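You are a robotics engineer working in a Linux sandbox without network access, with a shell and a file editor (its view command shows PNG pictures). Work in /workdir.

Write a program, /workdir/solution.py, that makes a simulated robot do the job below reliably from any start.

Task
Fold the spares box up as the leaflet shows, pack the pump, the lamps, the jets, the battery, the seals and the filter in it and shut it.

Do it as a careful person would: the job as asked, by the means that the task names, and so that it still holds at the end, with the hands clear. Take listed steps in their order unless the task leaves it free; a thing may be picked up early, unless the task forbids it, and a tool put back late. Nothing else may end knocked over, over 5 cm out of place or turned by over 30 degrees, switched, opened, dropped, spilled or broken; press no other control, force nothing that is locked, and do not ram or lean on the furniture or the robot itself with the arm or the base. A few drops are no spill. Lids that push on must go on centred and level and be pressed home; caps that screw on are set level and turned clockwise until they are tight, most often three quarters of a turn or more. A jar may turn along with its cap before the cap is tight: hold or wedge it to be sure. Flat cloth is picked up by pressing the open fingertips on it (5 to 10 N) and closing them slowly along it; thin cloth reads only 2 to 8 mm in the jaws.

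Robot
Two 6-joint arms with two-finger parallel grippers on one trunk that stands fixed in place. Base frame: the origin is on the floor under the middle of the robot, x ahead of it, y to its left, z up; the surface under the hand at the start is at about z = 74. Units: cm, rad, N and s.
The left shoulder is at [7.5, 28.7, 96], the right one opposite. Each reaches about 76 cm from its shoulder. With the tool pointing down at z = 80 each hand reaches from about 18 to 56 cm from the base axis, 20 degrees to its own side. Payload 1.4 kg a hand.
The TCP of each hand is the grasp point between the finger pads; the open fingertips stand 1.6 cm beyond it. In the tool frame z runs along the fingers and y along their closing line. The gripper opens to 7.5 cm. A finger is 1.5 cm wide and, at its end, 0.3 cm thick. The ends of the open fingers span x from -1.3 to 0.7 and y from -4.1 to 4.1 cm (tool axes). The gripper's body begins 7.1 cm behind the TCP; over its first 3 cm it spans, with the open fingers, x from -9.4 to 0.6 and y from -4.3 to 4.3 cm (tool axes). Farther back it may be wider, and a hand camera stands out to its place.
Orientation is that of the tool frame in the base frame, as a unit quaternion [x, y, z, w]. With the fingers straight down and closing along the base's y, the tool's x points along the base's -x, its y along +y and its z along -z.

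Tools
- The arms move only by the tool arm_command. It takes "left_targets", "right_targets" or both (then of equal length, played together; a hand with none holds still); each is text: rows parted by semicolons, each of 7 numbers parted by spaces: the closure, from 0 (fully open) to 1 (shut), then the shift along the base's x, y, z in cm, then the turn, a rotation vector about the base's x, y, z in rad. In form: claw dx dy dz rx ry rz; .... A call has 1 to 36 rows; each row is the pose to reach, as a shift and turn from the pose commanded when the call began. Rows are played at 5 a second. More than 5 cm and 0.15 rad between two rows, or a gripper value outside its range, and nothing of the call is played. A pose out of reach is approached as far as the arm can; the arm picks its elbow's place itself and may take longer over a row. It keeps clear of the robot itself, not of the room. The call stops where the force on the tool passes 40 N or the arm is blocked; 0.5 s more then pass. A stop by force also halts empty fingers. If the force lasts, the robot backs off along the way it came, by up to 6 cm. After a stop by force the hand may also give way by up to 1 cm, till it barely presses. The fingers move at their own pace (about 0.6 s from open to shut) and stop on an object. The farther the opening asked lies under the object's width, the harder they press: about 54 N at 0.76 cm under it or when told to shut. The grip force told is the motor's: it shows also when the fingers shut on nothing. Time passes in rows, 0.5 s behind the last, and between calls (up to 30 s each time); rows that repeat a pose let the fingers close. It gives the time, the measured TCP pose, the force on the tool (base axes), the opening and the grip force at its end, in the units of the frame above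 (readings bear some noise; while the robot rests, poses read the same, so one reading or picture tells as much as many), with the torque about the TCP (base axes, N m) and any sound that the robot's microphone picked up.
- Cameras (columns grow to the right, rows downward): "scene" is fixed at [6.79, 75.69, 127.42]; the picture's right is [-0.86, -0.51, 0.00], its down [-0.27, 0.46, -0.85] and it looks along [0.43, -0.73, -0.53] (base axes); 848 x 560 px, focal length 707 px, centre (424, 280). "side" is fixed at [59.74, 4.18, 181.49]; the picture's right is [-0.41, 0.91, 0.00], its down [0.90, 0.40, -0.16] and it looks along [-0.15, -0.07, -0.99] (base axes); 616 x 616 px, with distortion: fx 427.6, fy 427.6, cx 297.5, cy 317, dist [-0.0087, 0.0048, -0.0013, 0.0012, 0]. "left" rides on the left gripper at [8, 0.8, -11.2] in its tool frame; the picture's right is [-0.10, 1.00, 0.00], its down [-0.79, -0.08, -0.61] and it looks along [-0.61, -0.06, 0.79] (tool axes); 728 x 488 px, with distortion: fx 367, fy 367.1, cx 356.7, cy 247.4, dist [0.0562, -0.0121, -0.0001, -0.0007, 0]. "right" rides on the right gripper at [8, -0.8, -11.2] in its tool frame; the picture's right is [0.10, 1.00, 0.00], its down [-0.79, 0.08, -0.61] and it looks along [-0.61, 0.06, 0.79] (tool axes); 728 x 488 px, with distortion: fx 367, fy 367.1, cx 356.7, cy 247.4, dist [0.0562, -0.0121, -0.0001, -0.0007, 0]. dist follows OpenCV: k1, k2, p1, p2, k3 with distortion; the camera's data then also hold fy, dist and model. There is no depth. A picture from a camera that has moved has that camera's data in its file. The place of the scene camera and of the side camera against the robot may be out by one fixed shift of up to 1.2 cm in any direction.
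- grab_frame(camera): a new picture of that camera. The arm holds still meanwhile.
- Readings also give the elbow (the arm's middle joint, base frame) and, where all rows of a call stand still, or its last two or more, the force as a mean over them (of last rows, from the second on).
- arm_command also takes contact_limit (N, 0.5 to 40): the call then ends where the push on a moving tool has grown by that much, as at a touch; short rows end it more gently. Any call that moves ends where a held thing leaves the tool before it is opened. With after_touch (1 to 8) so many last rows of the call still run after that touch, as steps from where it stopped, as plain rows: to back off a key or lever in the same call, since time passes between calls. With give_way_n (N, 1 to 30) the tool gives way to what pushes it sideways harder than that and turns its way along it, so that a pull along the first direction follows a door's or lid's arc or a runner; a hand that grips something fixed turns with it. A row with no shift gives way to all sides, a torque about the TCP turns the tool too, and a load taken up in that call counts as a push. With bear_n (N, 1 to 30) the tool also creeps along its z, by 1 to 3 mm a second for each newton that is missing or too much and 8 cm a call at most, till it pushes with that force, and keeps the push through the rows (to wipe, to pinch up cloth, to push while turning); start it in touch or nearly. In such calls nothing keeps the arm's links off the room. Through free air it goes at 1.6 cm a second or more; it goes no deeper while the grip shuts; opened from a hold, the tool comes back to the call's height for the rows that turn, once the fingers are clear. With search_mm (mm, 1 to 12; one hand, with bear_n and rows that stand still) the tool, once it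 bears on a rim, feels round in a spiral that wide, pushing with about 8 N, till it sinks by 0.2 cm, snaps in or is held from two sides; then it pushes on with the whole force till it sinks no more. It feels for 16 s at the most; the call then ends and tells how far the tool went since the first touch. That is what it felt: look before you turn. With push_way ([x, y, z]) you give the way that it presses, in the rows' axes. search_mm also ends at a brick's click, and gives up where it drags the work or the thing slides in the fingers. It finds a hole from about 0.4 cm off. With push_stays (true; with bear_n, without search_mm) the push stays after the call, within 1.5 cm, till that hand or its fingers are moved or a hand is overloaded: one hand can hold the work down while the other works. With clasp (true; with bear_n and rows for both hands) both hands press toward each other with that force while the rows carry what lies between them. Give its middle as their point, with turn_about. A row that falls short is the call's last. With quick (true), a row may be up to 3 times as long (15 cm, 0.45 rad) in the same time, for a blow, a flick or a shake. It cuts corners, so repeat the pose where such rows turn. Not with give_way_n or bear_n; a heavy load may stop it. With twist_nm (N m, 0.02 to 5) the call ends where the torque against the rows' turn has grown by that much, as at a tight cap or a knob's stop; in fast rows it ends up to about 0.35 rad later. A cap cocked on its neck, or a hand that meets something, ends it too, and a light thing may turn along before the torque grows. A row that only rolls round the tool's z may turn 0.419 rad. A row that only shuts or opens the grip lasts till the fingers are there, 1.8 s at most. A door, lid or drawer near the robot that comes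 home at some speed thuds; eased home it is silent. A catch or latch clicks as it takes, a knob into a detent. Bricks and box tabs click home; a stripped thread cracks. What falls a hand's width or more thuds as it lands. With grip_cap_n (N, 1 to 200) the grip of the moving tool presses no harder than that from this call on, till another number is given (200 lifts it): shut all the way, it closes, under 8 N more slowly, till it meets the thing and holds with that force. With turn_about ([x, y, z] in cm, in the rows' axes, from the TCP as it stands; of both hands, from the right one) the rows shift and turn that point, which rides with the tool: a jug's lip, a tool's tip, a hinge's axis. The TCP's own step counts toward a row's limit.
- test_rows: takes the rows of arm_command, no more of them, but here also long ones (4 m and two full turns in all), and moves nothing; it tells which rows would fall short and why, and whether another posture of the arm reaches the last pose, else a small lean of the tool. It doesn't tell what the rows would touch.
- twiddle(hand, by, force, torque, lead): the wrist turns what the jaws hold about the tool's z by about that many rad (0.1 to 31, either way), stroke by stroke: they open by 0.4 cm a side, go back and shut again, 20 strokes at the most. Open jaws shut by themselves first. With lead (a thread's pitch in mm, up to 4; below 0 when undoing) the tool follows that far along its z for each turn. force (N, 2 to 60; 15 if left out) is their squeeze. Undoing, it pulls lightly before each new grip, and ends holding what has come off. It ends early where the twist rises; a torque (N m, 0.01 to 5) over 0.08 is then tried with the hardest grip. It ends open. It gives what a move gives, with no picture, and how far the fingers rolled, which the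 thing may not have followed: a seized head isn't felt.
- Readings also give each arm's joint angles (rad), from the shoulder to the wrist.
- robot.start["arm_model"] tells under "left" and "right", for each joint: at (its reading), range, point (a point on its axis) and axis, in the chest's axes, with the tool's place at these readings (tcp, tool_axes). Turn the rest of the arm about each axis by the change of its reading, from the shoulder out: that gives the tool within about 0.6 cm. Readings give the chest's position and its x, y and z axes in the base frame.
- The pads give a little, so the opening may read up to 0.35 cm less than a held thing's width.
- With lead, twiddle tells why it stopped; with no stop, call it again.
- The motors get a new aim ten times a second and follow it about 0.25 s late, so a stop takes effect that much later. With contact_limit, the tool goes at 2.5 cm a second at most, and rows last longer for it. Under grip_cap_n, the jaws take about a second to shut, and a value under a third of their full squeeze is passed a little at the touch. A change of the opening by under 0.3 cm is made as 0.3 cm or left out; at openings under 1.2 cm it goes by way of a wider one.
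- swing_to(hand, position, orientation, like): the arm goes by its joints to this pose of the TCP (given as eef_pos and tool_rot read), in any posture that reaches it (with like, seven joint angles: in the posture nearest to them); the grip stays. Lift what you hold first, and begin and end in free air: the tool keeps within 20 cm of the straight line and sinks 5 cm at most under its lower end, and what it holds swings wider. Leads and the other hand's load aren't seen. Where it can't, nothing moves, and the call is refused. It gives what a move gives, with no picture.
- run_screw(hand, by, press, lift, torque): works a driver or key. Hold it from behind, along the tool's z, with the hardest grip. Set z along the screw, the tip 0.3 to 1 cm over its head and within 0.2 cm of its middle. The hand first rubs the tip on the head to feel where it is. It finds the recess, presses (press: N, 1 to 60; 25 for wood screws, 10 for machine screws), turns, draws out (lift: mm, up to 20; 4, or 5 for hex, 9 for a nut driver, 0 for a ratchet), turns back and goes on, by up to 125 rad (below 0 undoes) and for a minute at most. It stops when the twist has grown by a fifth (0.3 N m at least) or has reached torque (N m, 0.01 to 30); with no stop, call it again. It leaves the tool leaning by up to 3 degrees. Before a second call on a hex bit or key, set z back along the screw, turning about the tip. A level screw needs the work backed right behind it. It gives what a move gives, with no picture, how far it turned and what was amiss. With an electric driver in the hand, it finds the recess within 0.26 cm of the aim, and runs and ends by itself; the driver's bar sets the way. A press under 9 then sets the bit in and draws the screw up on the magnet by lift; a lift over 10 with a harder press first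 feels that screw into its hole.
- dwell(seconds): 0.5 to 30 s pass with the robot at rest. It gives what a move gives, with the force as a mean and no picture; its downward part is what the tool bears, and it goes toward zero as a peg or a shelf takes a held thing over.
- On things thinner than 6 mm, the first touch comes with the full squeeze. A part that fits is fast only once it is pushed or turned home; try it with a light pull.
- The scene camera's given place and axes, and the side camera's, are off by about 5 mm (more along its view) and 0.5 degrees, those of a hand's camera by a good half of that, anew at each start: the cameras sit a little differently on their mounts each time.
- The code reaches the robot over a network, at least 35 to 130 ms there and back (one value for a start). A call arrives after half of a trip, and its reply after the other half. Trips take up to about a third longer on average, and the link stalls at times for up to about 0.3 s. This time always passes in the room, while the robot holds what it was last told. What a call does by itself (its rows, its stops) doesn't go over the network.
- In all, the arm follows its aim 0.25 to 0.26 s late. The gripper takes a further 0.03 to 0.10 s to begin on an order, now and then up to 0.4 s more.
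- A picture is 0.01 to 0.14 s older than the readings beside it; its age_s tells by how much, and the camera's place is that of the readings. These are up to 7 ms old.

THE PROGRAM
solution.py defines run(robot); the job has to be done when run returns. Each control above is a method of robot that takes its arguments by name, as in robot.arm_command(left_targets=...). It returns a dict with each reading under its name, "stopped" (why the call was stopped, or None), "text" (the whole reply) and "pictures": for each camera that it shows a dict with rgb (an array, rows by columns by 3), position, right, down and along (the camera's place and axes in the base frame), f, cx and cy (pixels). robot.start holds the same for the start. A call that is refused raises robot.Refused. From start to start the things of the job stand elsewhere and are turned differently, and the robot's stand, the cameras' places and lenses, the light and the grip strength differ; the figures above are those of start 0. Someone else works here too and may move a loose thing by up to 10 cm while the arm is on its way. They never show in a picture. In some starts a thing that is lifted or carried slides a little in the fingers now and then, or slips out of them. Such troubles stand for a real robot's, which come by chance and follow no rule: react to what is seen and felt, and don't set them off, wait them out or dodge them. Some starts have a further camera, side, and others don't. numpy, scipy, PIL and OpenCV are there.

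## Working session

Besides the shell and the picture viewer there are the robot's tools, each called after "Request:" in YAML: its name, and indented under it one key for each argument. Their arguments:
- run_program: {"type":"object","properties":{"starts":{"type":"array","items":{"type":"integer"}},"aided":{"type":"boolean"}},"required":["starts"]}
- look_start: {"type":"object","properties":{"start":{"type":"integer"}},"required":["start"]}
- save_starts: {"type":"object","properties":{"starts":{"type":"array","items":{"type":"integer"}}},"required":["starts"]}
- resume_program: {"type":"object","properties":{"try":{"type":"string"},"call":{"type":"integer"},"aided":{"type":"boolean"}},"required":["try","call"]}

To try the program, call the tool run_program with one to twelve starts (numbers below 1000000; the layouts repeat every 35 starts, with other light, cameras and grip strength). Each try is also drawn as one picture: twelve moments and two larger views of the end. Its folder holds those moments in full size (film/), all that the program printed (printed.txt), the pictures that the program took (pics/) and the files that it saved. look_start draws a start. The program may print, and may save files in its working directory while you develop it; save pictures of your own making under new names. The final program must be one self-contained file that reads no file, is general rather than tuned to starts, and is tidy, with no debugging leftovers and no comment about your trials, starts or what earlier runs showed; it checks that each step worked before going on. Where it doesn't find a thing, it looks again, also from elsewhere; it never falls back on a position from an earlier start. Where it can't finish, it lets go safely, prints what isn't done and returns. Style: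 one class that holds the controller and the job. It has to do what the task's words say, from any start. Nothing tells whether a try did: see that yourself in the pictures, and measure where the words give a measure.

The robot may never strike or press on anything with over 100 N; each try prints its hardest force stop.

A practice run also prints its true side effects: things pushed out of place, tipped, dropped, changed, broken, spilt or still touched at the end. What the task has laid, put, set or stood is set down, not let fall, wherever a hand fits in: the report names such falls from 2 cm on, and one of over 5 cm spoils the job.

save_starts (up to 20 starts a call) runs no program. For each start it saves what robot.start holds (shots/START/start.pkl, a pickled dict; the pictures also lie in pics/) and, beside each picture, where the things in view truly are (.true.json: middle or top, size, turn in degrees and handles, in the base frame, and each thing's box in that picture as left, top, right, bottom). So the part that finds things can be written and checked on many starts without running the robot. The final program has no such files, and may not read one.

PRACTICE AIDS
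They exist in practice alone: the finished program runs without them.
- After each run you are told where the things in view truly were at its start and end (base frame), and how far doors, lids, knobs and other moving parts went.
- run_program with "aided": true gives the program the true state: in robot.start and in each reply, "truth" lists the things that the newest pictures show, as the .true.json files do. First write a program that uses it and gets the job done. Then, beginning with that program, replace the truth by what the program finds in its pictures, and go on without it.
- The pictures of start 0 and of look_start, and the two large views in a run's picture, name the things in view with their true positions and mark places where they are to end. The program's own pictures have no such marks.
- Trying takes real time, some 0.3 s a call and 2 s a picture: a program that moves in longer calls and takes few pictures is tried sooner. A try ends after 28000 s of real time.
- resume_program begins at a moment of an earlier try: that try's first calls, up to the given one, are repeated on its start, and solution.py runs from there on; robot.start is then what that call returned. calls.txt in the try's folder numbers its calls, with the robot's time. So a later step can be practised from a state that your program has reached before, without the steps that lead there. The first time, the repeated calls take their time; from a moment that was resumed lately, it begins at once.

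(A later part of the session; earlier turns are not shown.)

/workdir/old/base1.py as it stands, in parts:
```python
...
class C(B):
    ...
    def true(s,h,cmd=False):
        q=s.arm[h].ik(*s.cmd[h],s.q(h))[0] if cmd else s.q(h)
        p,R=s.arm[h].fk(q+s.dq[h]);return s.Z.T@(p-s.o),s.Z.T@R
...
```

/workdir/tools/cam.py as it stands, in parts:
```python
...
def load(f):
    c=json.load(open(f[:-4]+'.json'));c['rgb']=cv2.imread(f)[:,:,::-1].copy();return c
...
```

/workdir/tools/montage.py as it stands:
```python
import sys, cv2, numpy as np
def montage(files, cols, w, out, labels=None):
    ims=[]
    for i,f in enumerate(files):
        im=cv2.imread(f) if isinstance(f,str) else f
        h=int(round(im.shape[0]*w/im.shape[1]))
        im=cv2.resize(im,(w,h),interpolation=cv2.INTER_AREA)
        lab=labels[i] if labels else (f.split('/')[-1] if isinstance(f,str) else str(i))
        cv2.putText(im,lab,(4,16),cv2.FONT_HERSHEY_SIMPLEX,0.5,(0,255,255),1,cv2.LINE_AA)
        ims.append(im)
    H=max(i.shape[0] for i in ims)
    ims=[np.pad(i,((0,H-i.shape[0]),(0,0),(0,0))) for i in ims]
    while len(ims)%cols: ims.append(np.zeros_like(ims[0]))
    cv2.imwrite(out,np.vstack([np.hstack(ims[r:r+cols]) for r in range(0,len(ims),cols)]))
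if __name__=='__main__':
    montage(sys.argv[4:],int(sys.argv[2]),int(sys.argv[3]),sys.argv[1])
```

```bash
cd /workdir && cat src/d_fold.py src/z_dev.py tools/build.py tools/off.py exp/x1.py exp/x9.py exp/x11.py
```

```text
    # ---------------------------------------------------------------- folding

    def hinge(self, name, along):
        """A crease's frame: x leads out over the flat panel, y along the crease, z off the parent."""
        parent, point, axis, _ = PANELS[name]
        axis, up = np.array([*axis, 0.0]), np.array([0, 0, 1.0])
        origin = np.array([*point, CARD / 2]) + along * abs(axis)
        return panel_frames(self.box, self.folds)[parent] @ pose(origin, np.c_[np.cross(up, axis), -axis, up])

    def hold(self, hand, spot, force):
        """Pin the blank to the table with the shut fingers."""
        point = apply(self.box, (*spot, CARD))
        target = pose(point, rot("z", self.bearing(hand, point)) @ rot("y", -25) @ DOWN, TIP + (0.6, 0, 0.1))
        self.travel(hand, self.shifted(target, (0, 0, 1.5)), 0.97)
        self.move(hand, self.shifted(target, (0, 0, -0.4)), (target, (0, 0, -force)), step=1.2)

    def let_go(self, hand):
        self.move(hand, self.aim(hand), self.above(hand, self.aim(hand), 12))

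    def choose_grip(self, hand, stance, first, last, lean_cost):
        """The grip across a crease with which the hand gets farthest from first toward last, and how far."""
        best = (-np.inf, None, None)
        for lean in (0, 12, 24, 35):
            for flip in (1, -1):
                grip = rot("z", 90 * flip) @ rot("y", -lean) @ DOWN
                if last - lean_cost * lean > best[0] and self.reaches(hand, stance(grip, first)):
                    for angle in np.arange(last, max(first, best[0] + lean_cost * lean), -3):
                        if all(self.reaches(hand, stance(grip, a)) for a in (angle, (first + angle) / 2)):
                            best = (angle - lean_cost * lean, grip, angle)
                            break
        if best[1] is None:
            raise Unfinished(f"the {hand} hand can't reach the crease")
        return best[1:]

    def straddle(self, hinge, edge, grip, roll=0.0, width=OPENING, press=0.0, lift=0.0):
        """The pose and push of a hand whose inner fingertip stands on the parent, the outer finger beyond the edge."""
        inward = np.array([0, -np.sign(grip[0, 1]) * width / 2, 0])
        foot = (edge[0] + 0.5 - OPENING, 0, CARD / 2)
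        target = hinge @ pose(foot, rot("y", -roll) @ grip, TIP + inward)
        arm, down = target[:3, :3] @ inward, -hinge[:3, 2]
        return target, np.r_[(press - lift) * down, np.cross(arm, (press + lift) * down)]

    def pry(self, hand, hinge, edge, roll, squeeze=14, press=24):
        """Raise a low flap: one fingertip holds its parent down, the other drags its edge up as the hand rolls."""
        def at(*stance):
            return self.straddle(hinge, edge, grip, *stance)

        grip, roll = self.choose_grip(hand, lambda grip, a: self.straddle(hinge, edge, grip, a)[0], -2.3, roll, 0.6)
        say('pry', roll, np.degrees(np.arccos(-grip[2,2])))
        start = at(-2.3)[0]
        self.travel(hand, self.shifted(start, (0, 0, 2 + edge[2])), 0)
        self.move(hand, self.shifted(start, (0, 0, -0.6)), at(-2.3, OPENING, press - 4, -4), step=1.2)
        self.move(hand, 0.6, at(-2.3, 7.0, press - 4, -4), step=1, grip_cap_n=squeeze)
        self.move(hand, at(roll, 6.5, press, 4), step=3)
        if edge[2] > 0.3:
            self.rest(2)
        self.tell(hand, 'rolled')
        self.move(hand, 0, at(roll / 3, OPENING, press / 2), at(0)[0], self.above(hand, start, 7))

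    def rest(self, seconds):
        self.reading = self.robot.dwell(seconds=seconds)

    def gripping(self, hinge, grip, angle, reach):
        """The pose of a hand that pinches a flap from its free edge, the fingertips so far from the crease."""
        return hinge @ pose((0, 0, 0), rot("y", 90 - angle)) @ pose((0, 0, reach), grip, TIP)

    def bend(self, hand, hinge, angle, top):
        """Pinch a raised flap, swing it over to top, and hold it there while the crease sets."""
        grip, top = self.choose_grip(hand, lambda grip, a: self.gripping(hinge, grip, a, 2.3), 90, top, 0.05)
        say('bend', top, np.degrees(np.arccos(-grip[2,2])))
        upright = self.gripping(hinge, grip, 90, 2.3)
        astride = self.shifted(upright, hinge[:3, 0] * 3.3 * np.cos(np.radians(angle)))
        arc = [self.gripping(hinge, grip, a, 2.3) for a in np.linspace(90, top, 5)]
        self.travel(hand, self.above(hand, astride, 4.5), 0.2, astride)
        self.move(hand, 1, upright, 1, grip_cap_n=200)
        if 0.08 < self.reading[hand + "_width"] < 0.6:
            self.move(hand, *[(target, (0, 0, -3)) for target in arc[1:]])
            self.rest(SETTING)
            self.tell(hand, 'top')
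        self.move(hand, *arc[-2::-1], 0.3, upright, upright, self.above(hand, upright, 5.5))

    def ear_grip(self, name, flip, angle):
        """The pose of a hand that pinches an ear from above."""
        end, side = (-1 if name[0] == "front ear" else 1), name[1]
        swing = pose((side * 10.15, end * 7.83, 0), rot("z", end * side * angle))
        return self.box @ swing @ pose((0, end * (4.5 if flip * end < 0 else 3.8), 3.2), rot("z", 90 * flip) @ DOWN, TIP)

    def swing_ear(self, hand, name, top):
        """Pinch an ear and swing it toward top, as far as the wrist goes."""
        angle, plans = self.folds[name], []
        for flip in (1, -1):
            for first in angle + np.array([0, 15, 30]):
                angles = [a for a in np.linspace(first, top, 13)]
                fine = np.cumprod([self.reaches(hand, self.ear_grip(name, flip, a)) for a in angles])
                if fine[1]:
                    plans.append((angles[fine.sum() - 1] - 0.1 * first, flip, angles[:fine.sum()]))
        _, flip, angles = max(plans)
        say('ear plan', flip, angles[0], angles[-1])
        arc = [self.ear_grip(name, flip, a) for a in angles]
        side = panel_frames(self.box, self.folds)[name]
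        astride = self.shifted(arc[0], (apply(side, (name[1] * 14.2, (-1 if name[0] == "front ear" else 1) * 11.8, 0.15)) - apply(arc[0], TIP)) * (1, 1, 0))
        self.travel(hand, self.above(hand, astride, 4), 0.3, astride)
        self.move(hand, 1, arc[0], 1, grip_cap_n=200)
        self.tell(hand, 'pinch')
        self.move(hand, *arc[1:])
        self.rest(SETTING)
        self.tell(hand, 'top')
        back = [self.ear_grip(name, flip, a) for a in np.linspace(angles[-1], max(angles[0], SET * (angles[-1] - 8)), 5)]
        self.move(hand, *back[1:], 0.5, back[-1], back[-1], self.above(hand, back[-1], 5))

    def carry(self, hand, name, grip, goal):
        """Slide the box to goal by a wall that stands."""
        upright = self.gripping(self.hinge(name, -4), grip, 90, 2.3)
        self.travel(hand, self.above(hand, upright, 4.5), 0.3, upright)
        self.move(hand, 1, grip_cap_n=200)
        there = goal @ inverse(self.box) @ upright
        self.move(hand, there, step=2)
        self.move(hand, 0.3, there, there, self.above(hand, there, 5.5))
        self.box = goal

    def edge(self, name, hinge, along):
        """Where the middle of a flap's free edge is in a crease's frame."""
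        _, point, axis, outline = PANELS[name]
        outward = np.array([-axis[1], axis[0]])
        length = ((np.array(outline) - point) @ outward).max()
        place = (*(point + length * outward + along * np.abs(axis)), CARD / 2)
        return apply(inverse(hinge) @ panel_frames(self.box, self.folds)[name], place)

    def rolling(self, grip, front, bend, width, tilt, force, reach=3.7, slant=0.0):
        """The pose and push of a hand whose inner fingertip bears on the inner wall's outer face."""
        folds = {**self.folds, "front": front, "top": bend, "inner": bend}
        frame, hinge = panel_frames(self.box, folds)["inner"], self.hinge("front", 0)
        inward = np.array([0, -np.sign(grip[0, 1]) * (width / 2 + 0.15), 0])
        turn = hinge[:3, :3] @ rot("y", tilt) @ grip
        push = force * spin(np.radians(slant) * hinge[:3, 1]) @ frame[:3, 2]
        return (pose(apply(frame, (0, -14.15 - reach, -0.15)), turn, TIP + inward), np.r_[push, np.cross(turn @ inward, push)])

    def roll_front(self, hand):
        hinge = self.hinge("front", 0)
        grip = rot("z", 90) @ DOWN
        grip = grip if self.reaches(hand, hinge @ pose((9, 0, 3), grip, TIP)) else rot("z", -90) @ DOWN
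        front, bend = self.folds["front"], (self.folds["top"] + self.folds["inner"]) / 2
        edge = self.edge("inner", hinge, 0)
        total = front + 2 * bend
        tilt = np.interp(total, (30, 90), (40, 22))
        under = hinge @ pose((edge[0] + 0.3, 0, max(0.5, edge[2] - 1.8)), rot("y", tilt) @ grip, TIP)
        outside = self.shifted(under, 1.5 * hinge[:3, 0])
        self.travel(hand, self.above(hand, outside, 3), 0.98, outside, under)
        self.tell(hand, 'under!')
        path = []
        for share in np.linspace(0, 1, 7)[1:]:
            f, b = front + share * (75 - front), bend + share * max(0, 25 - bend)
            total = f + 2 * b
            path.append(self.rolling(grip, f, b, 0.1, np.interp(total, (30, 90), (40, 22)), 3.5, slant=-np.interp(total, (20, 70), (35, 0))))
        for e in path:
            self.move(hand, e, step=1.5); self.tell(hand, 'up!')
        path = []
        for share in np.linspace(0, 1, 5)[1:]:
            path += [1 - 6.5 * share / OPENING, self.rolling(grip, 75 + 15 * share, b + 5 * share, 6.5 * share, 22, 4)]
        self.move(hand, *path, step=1.5); self.tell(hand, 'open!')
        for bend in (40, 48, 56):
            self.move(hand, self.rolling(grip, 90, bend, 6.5, 22, 6), step=1.5); self.tell(hand, 'down!')
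        self.ck('down')
        for bend, tilt in ((57, 20), (63, 17), (70, 12), (77, 8), (84, 3), (90, 0)):
            target = self.rolling(grip, 90, bend, 0, tilt, 0)[0]
            width = max(0.9, (8.3 + apply(inverse(self.box) @ target, TIP)[1] - 0.15) / np.cos(np.radians(tilt)))
            target, push = self.rolling(grip, 90, bend, width, tilt, 6)
            self.move(hand, 1 - width / OPENING, (target, (0, 0, min(-2, push[2]))), step=1.5, grip_cap_n=30); self.tell(hand, 'close!')
        self.move(hand, 0.95, (target, (0, 0, -6)), 0.95); self.tell(hand, 'shut!')
        self.move(hand, 0.6, target, target, self.above(hand, target, 8))

# ======================================================================= development only
import pickle, base64, zlib, time, traceback
np.set_printoptions(precision=2, suppress=True, linewidth=200)
_dbg = open("dbg.txt", "w")
def say(*a):
    print(*[round(float(x), 2) if isinstance(x, (float, np.floating)) else x for x in a], file=_dbg, flush=True)

SHORT = {"right side": "S+", "left side": "S-", "right front ear": "F+", "left front ear": "F-", "right back ear": "B+",
         "left back ear": "B-", "front wall": "fr", "wall top": "top", "inner wall": "in", "back wall": "bk", "lid": "lid",
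         "lid flap": "flap", "right lid wing": "W+", "left lid wing": "W-"}

KEYS = {"right side": ("side", 1), "left side": ("side", -1), "right front ear": ("front ear", 1), "left front ear": ("front ear", -1),
        "right back ear": ("back ear", 1), "left back ear": ("back ear", -1), "front wall": "front", "wall top": "top", "inner wall": "inner",
        "back wall": "back", "lid": "lid", "lid flap": "flap", "right lid wing": ("wing", 1), "left lid wing": ("wing", -1)}

class Spy:
    def __init__(s, robot, n=0):
        s._r, s.n, s.start, s.Refused = robot, n, robot.start, robot.Refused
        s.truth = {t["name"]: t for t in robot.start.get("truth", [])}
        s.fresh = set(s.truth)
    def __getattr__(s, name):
        f = getattr(s._r, name)
        def call(**kw):
            s.n += 1
            try:
                r = f(**kw)
            except s.Refused as e:
                say("REFUSED", name, e); raise
            s.truth.update({t["name"]: t for t in r.get("truth", [])})
            s.fresh = {t["name"] for t in r.get("truth", [])}
            for l in r["text"].split("\n"):
                if any(w in l for w in ("sound", "click", "hear", "thud", "short")): say("   !", s.n, l[:200])
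            if r.get("stopped") and "contact_limit" not in kw: say("   ! stopped", s.n, r["stopped"][:150])
            return r
        return call

class Dev(SparesBoxJob):
    def __init__(s, robot, state=None):
        if state is None:
            super().__init__(Spy(robot))
        else:
            d = pickle.loads(zlib.decompress(base64.b64decode(state)))
            s.robot = Spy(robot, d.pop("_n")); s.push = {hand: np.zeros(6) for hand in HANDS}; s.__dict__.update(d)
        s.shots = []; s.stiff = []
        if "bias" not in s.__dict__: s.bias = s.box @ inverse(pose((34.9, 1.3, TABLE), rot("z", -9))) if state else np.eye(4)
    def ck(s, name):
        d = {k: v for k, v in s.__dict__.items() if k not in ("robot", "shots", "sightings", "stiff")}
        d["reading"] = {k: v for k, v in s.reading.items() if k not in ("pictures", "truth")}
        d["_n"] = s.robot.n
        pickle.dump(d, open(f"ck_{name}.pkl", "wb"))
        say("== checkpoint", name, "call", s.robot.n, "t", s.reading["t"])
    def angles(s):
        return " ".join(f"{SHORT[k[11:]]}{'' if k in s.robot.fresh else '?'}={t['now']:.0f}" for k, t in s.robot.truth.items() if "now" in t and abs(t["now"]) > 0.5)
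    def tell(s, hand, tag="", point=TIP):
        if tag in ("top", "rolled") or tag.endswith("!"): s.pic(hand)
        back = inverse(s.box); at = apply(back @ s.real(hand), point); b = s.robot.truth.get("spares box")
        say(f"{s.robot.n} t={s.reading['t']}", tag, hand[0], "at", at, "lag", apply(back @ s.aim(hand), point) - at,
            "F", back[:3, :3] @ s.reading[hand + "_contact_force"], "w", s.reading[hand + "_width"], "g", s.reading[hand + "_grip_force"], "|", s.angles(), "|",
            (b["centre"], b["yaw"], b["tilt"]) if b else "", "STOP" if s.reading.get("stopped") else "")
    def play(s, rows, **o):
        r = super().play(rows, **o)
        for h in HANDS:
            q = s.joints(h)
            s.stiff.append((h, s.solve(h, s.command[h], q)[0], q, s.reading[h + "_contact_force"], s.reading[h + "_moment"], s.forward(h, q), r))
        return r
    def pic(s, camera):
        return s.robot.grab_frame(camera=camera)
    def true_box(s):
        b = s.robot.truth["spares box"]
        return pose((*b["centre"][:2], TABLE), rot("z", b["yaw"]))
    def true_folds(s):
        return {KEYS[k[11:]]: t["now"] for k, t in s.robot.truth.items() if "now" in t}
    def sync(s, *cameras):
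        for c in cameras:
            r = s.pic(c)
            s.shots.append({"camera": c, "picture": {**r["pictures"][c], "rgb": np.asarray(r["pictures"][c]["rgb"], np.uint8)}, "state": s.state(), "truth": dict(s.robot.truth), "fresh": set(s.robot.fresh)})
        s.box = s.bias @ s.true_box(); s.folds.update(s.true_folds())
    def state(s):
        d = {k: v for k, v in s.__dict__.items() if k not in ("robot", "shots", "sightings", "stiff")}
        d["reading"] = {k: v for k, v in s.reading.items() if k not in ("pictures", "truth")}
        return pickle.loads(pickle.dumps(d))
"""build.py [exp.py [ck.pkl]] : no args -> the final program"""
import sys,glob,base64,zlib,pickle
parts=sorted(glob.glob('src/[a-h]_*.py'))
txt=''.join(open(f).read() for f in parts)
if len(sys.argv)>1:
    txt+=open('src/z_dev.py').read()
    st=None
    if len(sys.argv)>2:
        raw=open(sys.argv[2],'rb').read();st=base64.b64encode(zlib.compress(raw)).decode();print('resume at call',pickle.loads(raw)['_n'])
    txt+='\nSTATE = %r\n'%st+open(sys.argv[1]).read()
    txt+='''
def run(robot):
    s = Exp(robot, STATE)
    try:
        s.exp()
    except Exception:
        say(traceback.format_exc()); print(traceback.format_exc()[-400:])
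    pickle.dump(s.stiff, open('stiff.pkl', 'wb'))
    if s.shots: pickle.dump(s.shots, open("shots.pkl", "wb"))
'''
else:
    txt+='\n\ndef run(robot):\n    SparesBoxJob(robot).run()\n'
open('solution.py','w').write(txt);compile(txt,'solution.py','exec');print(len(txt.split('\n')),'lines')
"""offline access to the library"""
import glob,pickle,numpy as np
np.set_printoptions(precision=2,suppress=True,linewidth=200)
exec(''.join(open(f).read() for f in sorted(glob.glob('/workdir/src/[a-h]_*.py'))))
class Fake:
    def __init__(s,n): s.start=pickle.load(open(f'/workdir/shots/{n}/start.pkl','rb'))
def job(n=10): return SparesBoxJob(Fake(n))
class Exp(Dev):
    def exp(s):
        start=s.robot.start
        V=[s.view(c,start['pictures'][c]) for c in start['pictures']]
        s.box=s.find_blank(V);say(s.box[:3,3],heading(s.box))
        S=[]
        def add(v,spread=np.array([1.5,1.5,1.5,.06,.06,.06])):
            a=s.locate_view(v,s.box,spread)
            say(v['camera'],a is not None)
            if a:S.append(a)
        for v in V: add(v)
        c=s.box[:3,3].copy()
        for h,m in (('right',1),('left',-1)):
            o='left' if h=='right' else 'right'
            s.move(o,pose((30,m*38,96),DOWN))
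            for p,R in [((0,-8,18),DOWN),((0,-8,12),rot('z',m*40)@DOWN),((2,-2,9),rot('z',m*90)@DOWN),((8,-5,8),rot('z',m*80)@rot('y',-25)@DOWN),((-3,-3,9),rot('z',m*50)@rot('y',-25)@DOWN),((0,-18,8),rot('z',m*90)@DOWN),((-2,-5,9),DOWN)]:
                T=pose(c+np.array(p)*(1,m,1),R)
                if not s.reaches(h,T): say('skip',p);continue
                s.move(h,T);v=s.view(h);s.shots.append((v['rgb'].astype(np.uint8),{k:x for k,x in v.items() if k not in('rgb','warm','light','tint','clear')},{k:x for k,x in s.reading.items() if k!='pictures'}));add(v)
            say(s.calibrate(S).std(1))
        s.move('left',pose((30,30,92),DOWN))
        say(s.box[:3,3],heading(s.box),{h:np.degrees(s.arm_error[h]) for h in HANDS})
        s.ck('cal')
        B=s.box
        RL=rot('z',-70)@rot('y',-30)@DOWN
        s.move('left',1,B@pose((-2,8,12),RL,TIP),B@pose((0,5,2),RL,TIP));s.tell('left')
        s.move('left',B@pose((0,5,-1),RL,TIP),step=0.5,contact_limit=3);s.tell('left','touch')
        s.move('left',s.shifted(s.aim('left'),(0,0,-2)),step=0.5);s.tell('left','press')
        s.ck('held')
        h='right';Y=-4
        RR=rot('y',8)@rot('z',90)@rot('y',-25)@DOWN
        pt=(0,-3.75,1.5)
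        P=lambda *p:B@pose(p,RR,pt)
        s.move(h,P(14,Y-8,12),P(16.8,Y,3));s.tell(h,'',pt);s.pic(h);s.pic('scene')
        s.move(h,P(16.8,Y,-1),step=0.5,contact_limit=2);s.tell(h,'touch',pt)
        z=apply(inverse(B)@s.real(h),pt)[2]-0.2
        for x in [16,15.5,15,14.5,14]:
            s.move(h,P(x,Y,z),step=0.3);s.tell(h,'in',pt)
        s.pic(h)
        for a in [5,10,15,20,30,45,60,75,90,100,110,120]:
            r=4.0;t=np.radians(a)
            s.move(h,P(10.15+r*np.cos(t),Y,z+r*np.sin(t)*1.1),step=0.3);s.tell(h,'a%d'%a,pt)
            if a in(20,90,120): s.pic(h);s.tell(h,'pic',pt)
        s.move(h,P(13,Y,4),P(14,Y,9),step=1);s.tell(h,'off',pt);s.pic(h);s.pic('scene');s.tell(h,'',pt)
        s.reading=s.robot.dwell(seconds=10);s.pic(h);s.tell(h,'',pt)
class Exp(Dev):
    def exp(s):
        h='right';s.sync(h)
        s.move('left',pose((30,36,92),DOWN))
        s.carry(h,('side',1),rot('z',90)@DOWN,pose((37.5,1,74)));s.sync(h);s.tell(h,'carried')
        N=('side',-1);G=rot('z',-90)@DOWN
        for k in range(7):
            s.sync(h);a=s.folds[N];s.tell(h,'free');H=s.hinge(N,-4)
            if a>76:break
            if a<40: s.pry(h,H,5.3,a,18 if a<3.5 else 42)
            else: s.bend(h,H,a,136)
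        s.ck('side2')
        s.hold('left',(0,18),12);s.tell('left','held')
        N=('front ear',-1)
        for k in range(3):
            if s.folds[N]>84:break
            s.swing_ear(h,N,152);s.sync(h);s.tell(h,'free')
        s.let_go('left');s.sync('scene');s.ck('ear2')
class Exp(Dev):
    def exp(s):
        h='right';s.sync(h)
        for k in range(4):
            H=s.hinge('top',0);e=s.edge('inner',H,0);say('edge',e)
            if e[2]>1.7:break
            s.pry(h,H,e,25 if e[2]<0.3 else 40);s.sync(h);s.tell(h,'free')
        s.hold('left',(-3,5),18);s.tell('left','held')
        s.ck('fheld')
        s.roll_front(h);s.sync(h);s.tell(h,'free')
        s.let_go('left');s.sync('scene');s.ck('front')
```

View /workdir/start0/pics/000_scene.png

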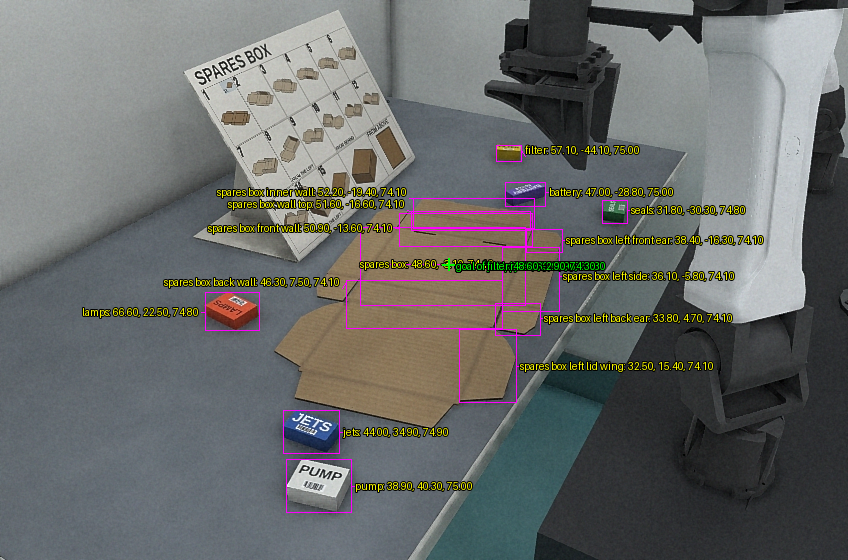

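```bash
cd /workdir && ls runs/033_start10 runs/033_start10/pics runs/033_start10/film tmp pics | head -120; cat runs/033_start10/dbg.txt; cat start0/pics/000_scene.true.json 2>/dev/null | head -50; ls shots/10
```

```text
pics:

runs/033_start10:
calls.txt
ck_down.pkl
ck_fheld.pkl
ck_front.pkl
dbg.txt
film
film.png
pics
printed.txt
shots.pkl
solution.py
stiff.pkl

runs/033_start10/film:
00_254s.png
01_270s.png
02_286s.png
03_301s.png
04_318s.png
05_341s.png
06_358s.png
07_378s.png
08_400s.png
09_422s.png
10_430s.png
11_430s.png

runs/033_start10/pics:
208_scene.json
208_scene.png
209_right.json
209_right.png
214_right.json
214_right.png
216_right.json
216_right.png
221_right.json
221_right.png
224_right.json
224_right.png
229_right.json
229_right.png
231_right.json
231_right.png
236_right.json
236_right.png
238_right.json
238_right.png
243_right.json
243_right.png
245_right.json
245_right.png
247_right.json
247_right.png
249_right.json
249_right.png
251_right.json
251_right.png
253_right.json
253_right.png
255_right.json
255_right.png
257_right.json
257_right.png
259_right.json
259_right.png
261_right.json
261_right.png
263_right.json
263_right.png
265_right.json
265_right.png
267_right.json
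267_right.png
269_right.json
269_right.png
272_right.json
272_right.png
274_right.json
274_right.png
276_right.json
276_right.png
278_right.json
278_right.png
280_right.json
280_right.png
282_scene.json
282_scene.png

tmp:
a.png
b.png
cs.pkl
m.png
m1.png
m2.png
r1.py
edge [ 5.68 -0.   -0.  ]
pry 25.0 0.0
177 t=365.2 rolled r at [  0.4  -14.94   1.59] lag [-0.34 -0.09  0.16] F [ 0.09  0.2  18.1 ] w 5.95 g 0.0 | F-=87 S-?=79 top=2 in=-1 F+=101 | ([39.7, 2.1, 74.2], -2.0, 0) 
179 t=368.3 free r at [  0.17 -16.01   7.11] lag [-0.16  0.02  0.13] F [-1.18 -0.54 -0.4 ] w 7.49 g 0.1 | F-=87 S-?=79 top=2 in=-1 F+=84 | ([39.7, 2.1, 74.2], -2.0, 0) 
edge [ 5.68 -0.    0.05]
pry 25.0 0.0
184 t=375.3 rolled r at [  0.4  -14.54   1.18] lag [-0.35 -0.51  0.48] F [-1.1  -0.04 17.1 ] w 4.29 g 0.0 | F-=86 S-?=79 top=2 in=-1 F+=95 | ([39.7, 2.0, 74.2], -2.0, 0) 
186 t=378.4 free r at [  0.13 -15.97   7.11] lag [-0.14  0.18  0.04] F [-0.31  0.29 -1.8 ] w 7.49 g 0.1 | F-=86 S-?=79 top=2 in=-1 F+=84 | ([39.7, 2.0, 74.2], -2.0, 0) 
edge [ 5.68 -0.    0.1 ]
pry 25.0 0.0
191 t=385.2 rolled r at [  0.15 -14.73   1.24] lag [-0.09 -0.32  0.42] F [-0.59 -0.42 17.7 ] w 4.39 g 0.1 | F-=86 S-?=79 top=2 in=-1 F+=95 | ([39.7, 2.0, 74.2], -2.0, 0) 
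193 t=388.3 free r at [ -0.22 -16.25   6.92] lag [0.22 0.35 0.23] F [ 0.7  -0.08 -0.3 ] w 7.49 g 0.0 | F-=86 S-?=79 top=2 in=-1 F+=84 | ([39.7, 2.0, 74.2], -2.0, 0) 
edge [5.68 0.   0.09]
pry 25.0 0.0
198 t=394.9 rolled r at [  0.09 -15.12   1.3 ] lag [-0.04  0.08  0.37] F [ 0.06  1.1  17.7 ] w 4.86 g 0.1 | F-=86 S-?=79 top=2 in=-1 F+=92 | ([39.8, 2.0, 74.2], -2.0, 0) 
200 t=398.0 free r at [ -0.2  -16.08   6.75] lag [0.1  0.18 0.4 ] F [-0.89 -0.33 -0.1 ] w 7.46 g 0.1 | F-=86 S-?=79 top=2 in=-1 F+=84 | ([39.8, 2.0, 74.2], -2.0, 0) 
202 t=402.0 held l at [-2.97  4.87  0.67] lag [-0.3   0.32 -0.38] F [-0.   0.1 22.4] w 0.23 g 0.0 | F-=86 S-=79 top=2 in=-1 F+=84 | ([39.8, 2.0, 74.1], -2.0, 0) 
== checkpoint fheld call 202 t 402.0
204 t=405.2 under! r at [  0.57 -20.11   1.28] lag [-0.57  0.66 -0.63] F [-0.35 -1.51  3.  ] w 3.56 g 0.0 | F-=86 S-=79 top=2 in=-1 F+?=84 | ([39.8, 2.0, 74.1], -2.0, 0) 
206 t=406.8 up! r at [ -0.11 -16.44   3.38] lag [ 0.11 -1.27 -0.94] F [ 2.    0.17 -1.4 ] w 0.81 g 0.1 | F-=86 S-=79 top=2 in=-1 F+=84 | ([39.8, 2.0, 74.1], -2.0, 0) 
208 t=407.9 up! r at [ -0.05 -15.24   5.76] lag [ 0.04 -1.41 -0.85] F [ 0.74 -1.17 -0.1 ] w 0.21 g 0.0 | F-=86 S-=79 top=2 in=-1 F+=84 | ([39.8, 2.0, 74.1], -2.0, 0) 
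210 t=408.9 up! r at [ -0.02 -13.54   7.71] lag [ 0.02 -1.4  -0.74] F [-1.46 -1.15  0.5 ] w 0.21 g 0.0 | F-=86 S-=79 top=2 in=-1 F+=84 | ([39.8, 2.0, 74.1], -2.0, 0) 
212 t=410.2 up! r at [ -0.01 -11.31   8.82] lag [ 0.01 -1.43 -0.41] F [ 0.01 -0.2  -1.1 ] w 0.21 g 0.0 | F-=86 S-=79 top=2 in=-1 F+=84 | ([39.8, 2.0, 74.1], -2.0, 0) 
214 t=411.2 up! r at [ 0.19 -8.98  9.73] lag [-0.19 -1.27 -0.6 ] F [-0.5  -0.12 -0.2 ] w 0.21 g 0.0 | F-=86 S-=79 top=2 in=-1 F+=84 | ([39.8, 2.0, 74.1], -2.0, 0) 
216 t=412.3 up! r at [ 0.12 -6.79  9.02] lag [-0.12 -0.93  0.06] F [-0.88 -0.63 -0.1 ] w 0.21 g 0.1 | F-=86 S-=79 top=2 in=-1 F+=84 | ([39.8, 2.0, 74.1], -2.0, 0) 
218 t=413.7 open! r at [-0.16 -7.74  6.37] lag [ 0.16 -0.17  0.52] F [-0.77 -0.83  0.9 ] w 6.5 g 0.1 | F-=86 S-=79 top=2 in=-1 F+=84 | ([39.8, 2.0, 74.1], -2.0, 0) 
220 t=414.7 down! r at [-0.39 -8.42  4.06] lag [0.39 1.15 1.59] F [-2.95 -1.5   0.6 ] w 6.5 g 0.1 | F-=86 S-=79 top=2 in=-1 F+=84 | ([39.8, 2.0, 74.1], -2.0, 0) 
222 t=415.8 down! r at [-0.74 -8.99  2.75] lag [0.74 1.9  1.81] F [ 0.21 -0.29  0.5 ] w 6.5 g 0.1 | F-=86 S-=79 top=2 in=-1 F+=84 | ([39.8, 2.0, 74.1], -2.0, 0) 
224 t=416.8 down! r at [-0.98 -9.68  1.54] lag [0.98 2.48 1.93] F [0.29 0.41 0.6 ] w 6.5 g 0.0 | F-=86 S-=79 top=2 in=-1 F+=84 | ([39.8, 2.0, 74.1], -2.0, 0) 
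== checkpoint down call 224 t 416.8
226 t=418.3 close! r at [-0.49 -7.49  2.21] lag [0.49 1.3  1.63] F [ 1.28  0.55 -0.1 ] w 4.21 g 0.1 | F-=86 S-=79 top=2 in=-1 F+=84 | ([39.8, 2.0, 74.1], -2.0, 0) 
228 t=419.7 close! r at [-0.45 -7.45  1.97] lag [0.45 1.12 1.27] F [-0.27 -0.81  0.8 ] w 3.8 g 0.1 | F-=86 S-=79 top=2 in=-1 F+=84 | ([39.8, 2.0, 74.1], -2.0, 0) 
230 t=420.8 close! r at [-0.33 -7.34  1.88] lag [0.33 0.74 0.82] F [-2.77 -1.   -0.2 ] w 3.3 g 0.0 | F-=86 S-=79 top=2 in=-1 F+=84 | ([39.8, 2.0, 74.1], -2.0, 0) 
232 t=421.8 close! r at [-0.01 -7.41  1.68] lag [0.01 0.46 0.56] F [-1.07 -0.94  0.  ] w 2.39 g 0.2 | F-=86 S-=79 top=2 in=-1 F+=84 | ([39.8, 2.0, 74.1], -2.0, 0) 
234 t=422.9 close! r at [ 0.07 -7.64  1.66] lag [-0.07  0.29  0.27] F [ 0.58  0.62 -0.6 ] w 1.59 g 0.1 | F-=86 S-=79 top=2 in=-1 F+=84 | ([39.8, 2.0, 74.1], -2.0, 0) 
236 t=423.8 close! r at [ 0.08 -7.95  1.46] lag [-0.08  0.18  0.31] F [ 2.03  2.07 -0.7 ] w 1.22 g 2.1 | F-=86 S-=79 top=2 in=-1 F+=84 | ([39.8, 2.0, 74.1], -2.0, 0) 
238 t=425.2 shut! r at [-0.21 -8.29  0.63] lag [0.21 0.52 1.14] F [-0.3   0.09 -0.3 ] w 0.39 g 0.0 | F-=86 S-=79 top=2 in=-1 F+=84 | ([39.8, 2.0, 74.1], -2.0, 0) 
240 t=427.1 free r at [-0.02 -7.91  9.36] lag [0.02 0.14 0.41] F [-1.07 -0.84 -0.3 ] w 2.99 g 0.1 | F-=86 S-=79 top=2 in=-1 F+=84 | ([39.8, 2.0, 74.1], -2.0, 0) 
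== checkpoint front call 242 t 429.5
pics
start.pkl
```

View /workdir/runs/033_start10/film.png

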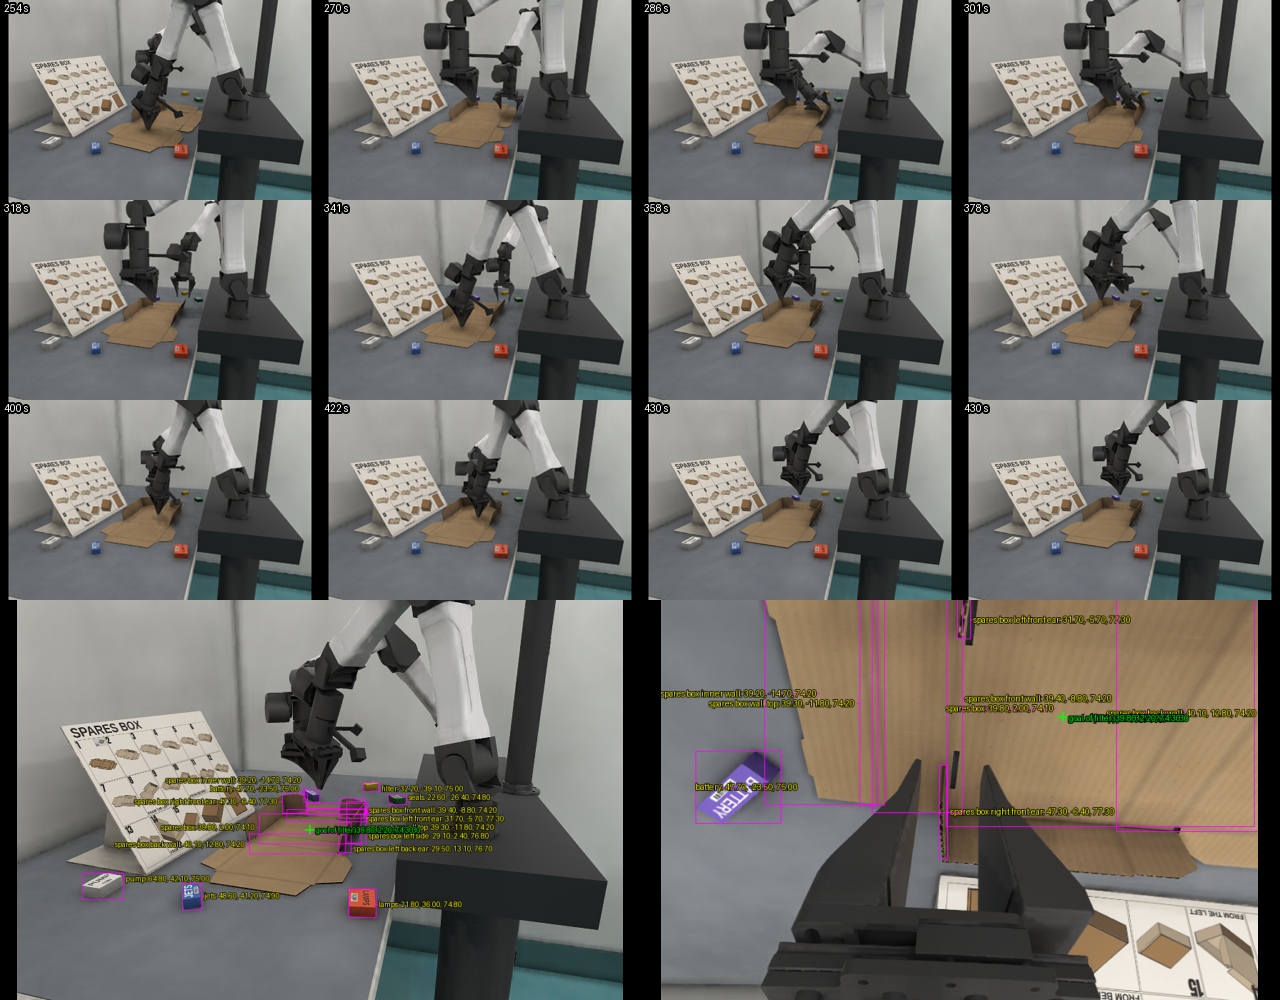

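```bash
cd /workdir && python3 tools/montage.py tmp/m.png 2 728 runs/033_start10/pics/209_right.png runs/033_start10/pics/214_right.png runs/033_start10/pics/221_right.png runs/033_start10/pics/282_scene.png; ls shots/10/pics; python3 -c "
import json;d=json.load(open('shots/10/pics/000_scene.true.json'));print(json.dumps(d)[:3000])"
```

```text
000_left.json
000_left.png
000_left.true.json
000_right.json
000_right.png
000_right.true.json
000_scene.json
000_scene.png
000_scene.true.json
000_side.json
000_side.png
000_side.true.json
{"time_s": 0.0, "things": [{"name": "spares box", "centre": [34.9, 1.3, 74.1], "size": [20.3, 16.3, 0.3], "yaw": -9.0, "tilt": 0, "foot_top_z": [74.0, 74.3], "box": [367, 299, 513, 345]}, {"name": "pump", "centre": [64.8, 42.1, 75.0], "size": [5.0, 3.6, 2.0], "yaw": -92.0, "tilt": 0, "foot_top_z": [74.0, 76.0], "box": [91, 382, 148, 419]}, {"name": "spares box inside", "top": [34.9, 1.5, 74.3], "size": [17.6, 12.6], "yaw": -9.0}, {"name": "lamps", "centre": [21.8, 36.0, 74.8], "size": [5.6, 4.0, 1.7], "yaw": 100.0, "tilt": 0, "foot_top_z": [74.0, 75.7], "box": [464, 404, 502, 444]}, {"name": "jets", "centre": [48.6, 41.2, 74.9], "size": [5.2, 2.6, 1.8], "yaw": -56.0, "tilt": 0, "foot_top_z": [74.0, 75.8], "box": [231, 396, 258, 434]}, {"name": "battery", "centre": [47.7, -23.5, 75.0], "size": [7.0, 2.2, 2.0], "yaw": -49.0, "tilt": 0, "foot_top_z": [74.0, 76.0], "box": [401, 265, 423, 283]}, {"name": "seals", "centre": [22.6, -26.4, 74.8], "size": [4.4, 3.4, 1.7], "yaw": 124.0, "tilt": 0, "foot_top_z": [74.0, 75.7], "box": [519, 272, 544, 286]}, {"name": "filter", "centre": [32.2, -39.1, 75.0], "size": [4.6, 2.4, 2.1], "yaw": -131.0, "tilt": 0, "foot_top_z": [74.0, 76.1], "box": [484, 255, 506, 268]}, {"name": "spares box left back ear", "centre":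 [23.9, 13.9, 74.1], "handles": [[25.2, 16.0, 74.1]], "moves": "turns", "axis": [0.99, -0.15, 0.0], "pivot": [23.3, 11.0, 74.1], "now": 0.0, "shut_open": [90.0, 0.0], "box": [473, 344, 517, 364]}, {"name": "spares box back wall", "centre": [36.5, 12.0, 74.1], "moves": "turns", "axis": [0.99, -0.15, 0.0], "pivot": [36.1, 9.4, 74.1], "now": -0.0, "shut_open": [90.0, 0.0], "box": [350, 326, 484, 358]}, {"name": "spares box left lid wing", "centre": [26.5, 24.3, 74.1], "handles": [[25.1, 25.8, 74.1]], "moves": "turns", "axis": [0.15, 0.99, 0.0], "pivot": [28.5, 23.7, 74.1], "now": 0.0, "shut_open": [90.0, 0.0], "box": [429, 358, 486, 401]}, {"name": "spares box lid", "centre": [38.1, 22.2, 74.1], "moves": "turns", "axis": [0.99, -0.15, 0.0], "pivot": [36.9, 14.6, 74.1], "now": 0.0, "shut_open": [90.0, 0.0], "box": [294, 337, 469, 402]}, {"name": "spares box left side", "centre": [22.2, 3.3, 74.1], "moves": "turns", "axis": [0.15, 0.99, 0.0], "pivot": [24.9, 2.9, 74.1], "now": 0.0, "shut_open": [90.0, 0.0], "box": [485, 313, 543, 350]}, {"name": "spares box lid flap", "centre": [39.6, 32.0, 74.1], "handles": [[39.8, 33.4, 74.1]], "moves": "turns", "axis": [0.99, -0.15, 0.0], "pivot": [39.2, 29.8, 74.1], "now": 0.0, "shut_open": [90.0, 0.0], "box": [285, 375, 422, 416]}, {"name": "spares box right back ear", "centre": [49.2, 10.0, 74.1], "handles": [[49.1, 12.3, 74.1]], "moves": "turns", "axis": [0.99, -0.15, 0.0], "pivot": [48.8, 7.1, 74.1], "now": 0.0, "shut_open": [90.0, 0.0], "box": [327, 321, 366, 338]}, {"name": "spares box right lid wing", "centre": [49.7, 20.8, 74.1], "handles": [[51.6, 21.8, 74.1]], "moves": "turns", "axis": [-0.15, -0.99, 0.0], "pivot": [47.7, 20.8, 74.1], "now": 0.0, "shut_open": [90
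```

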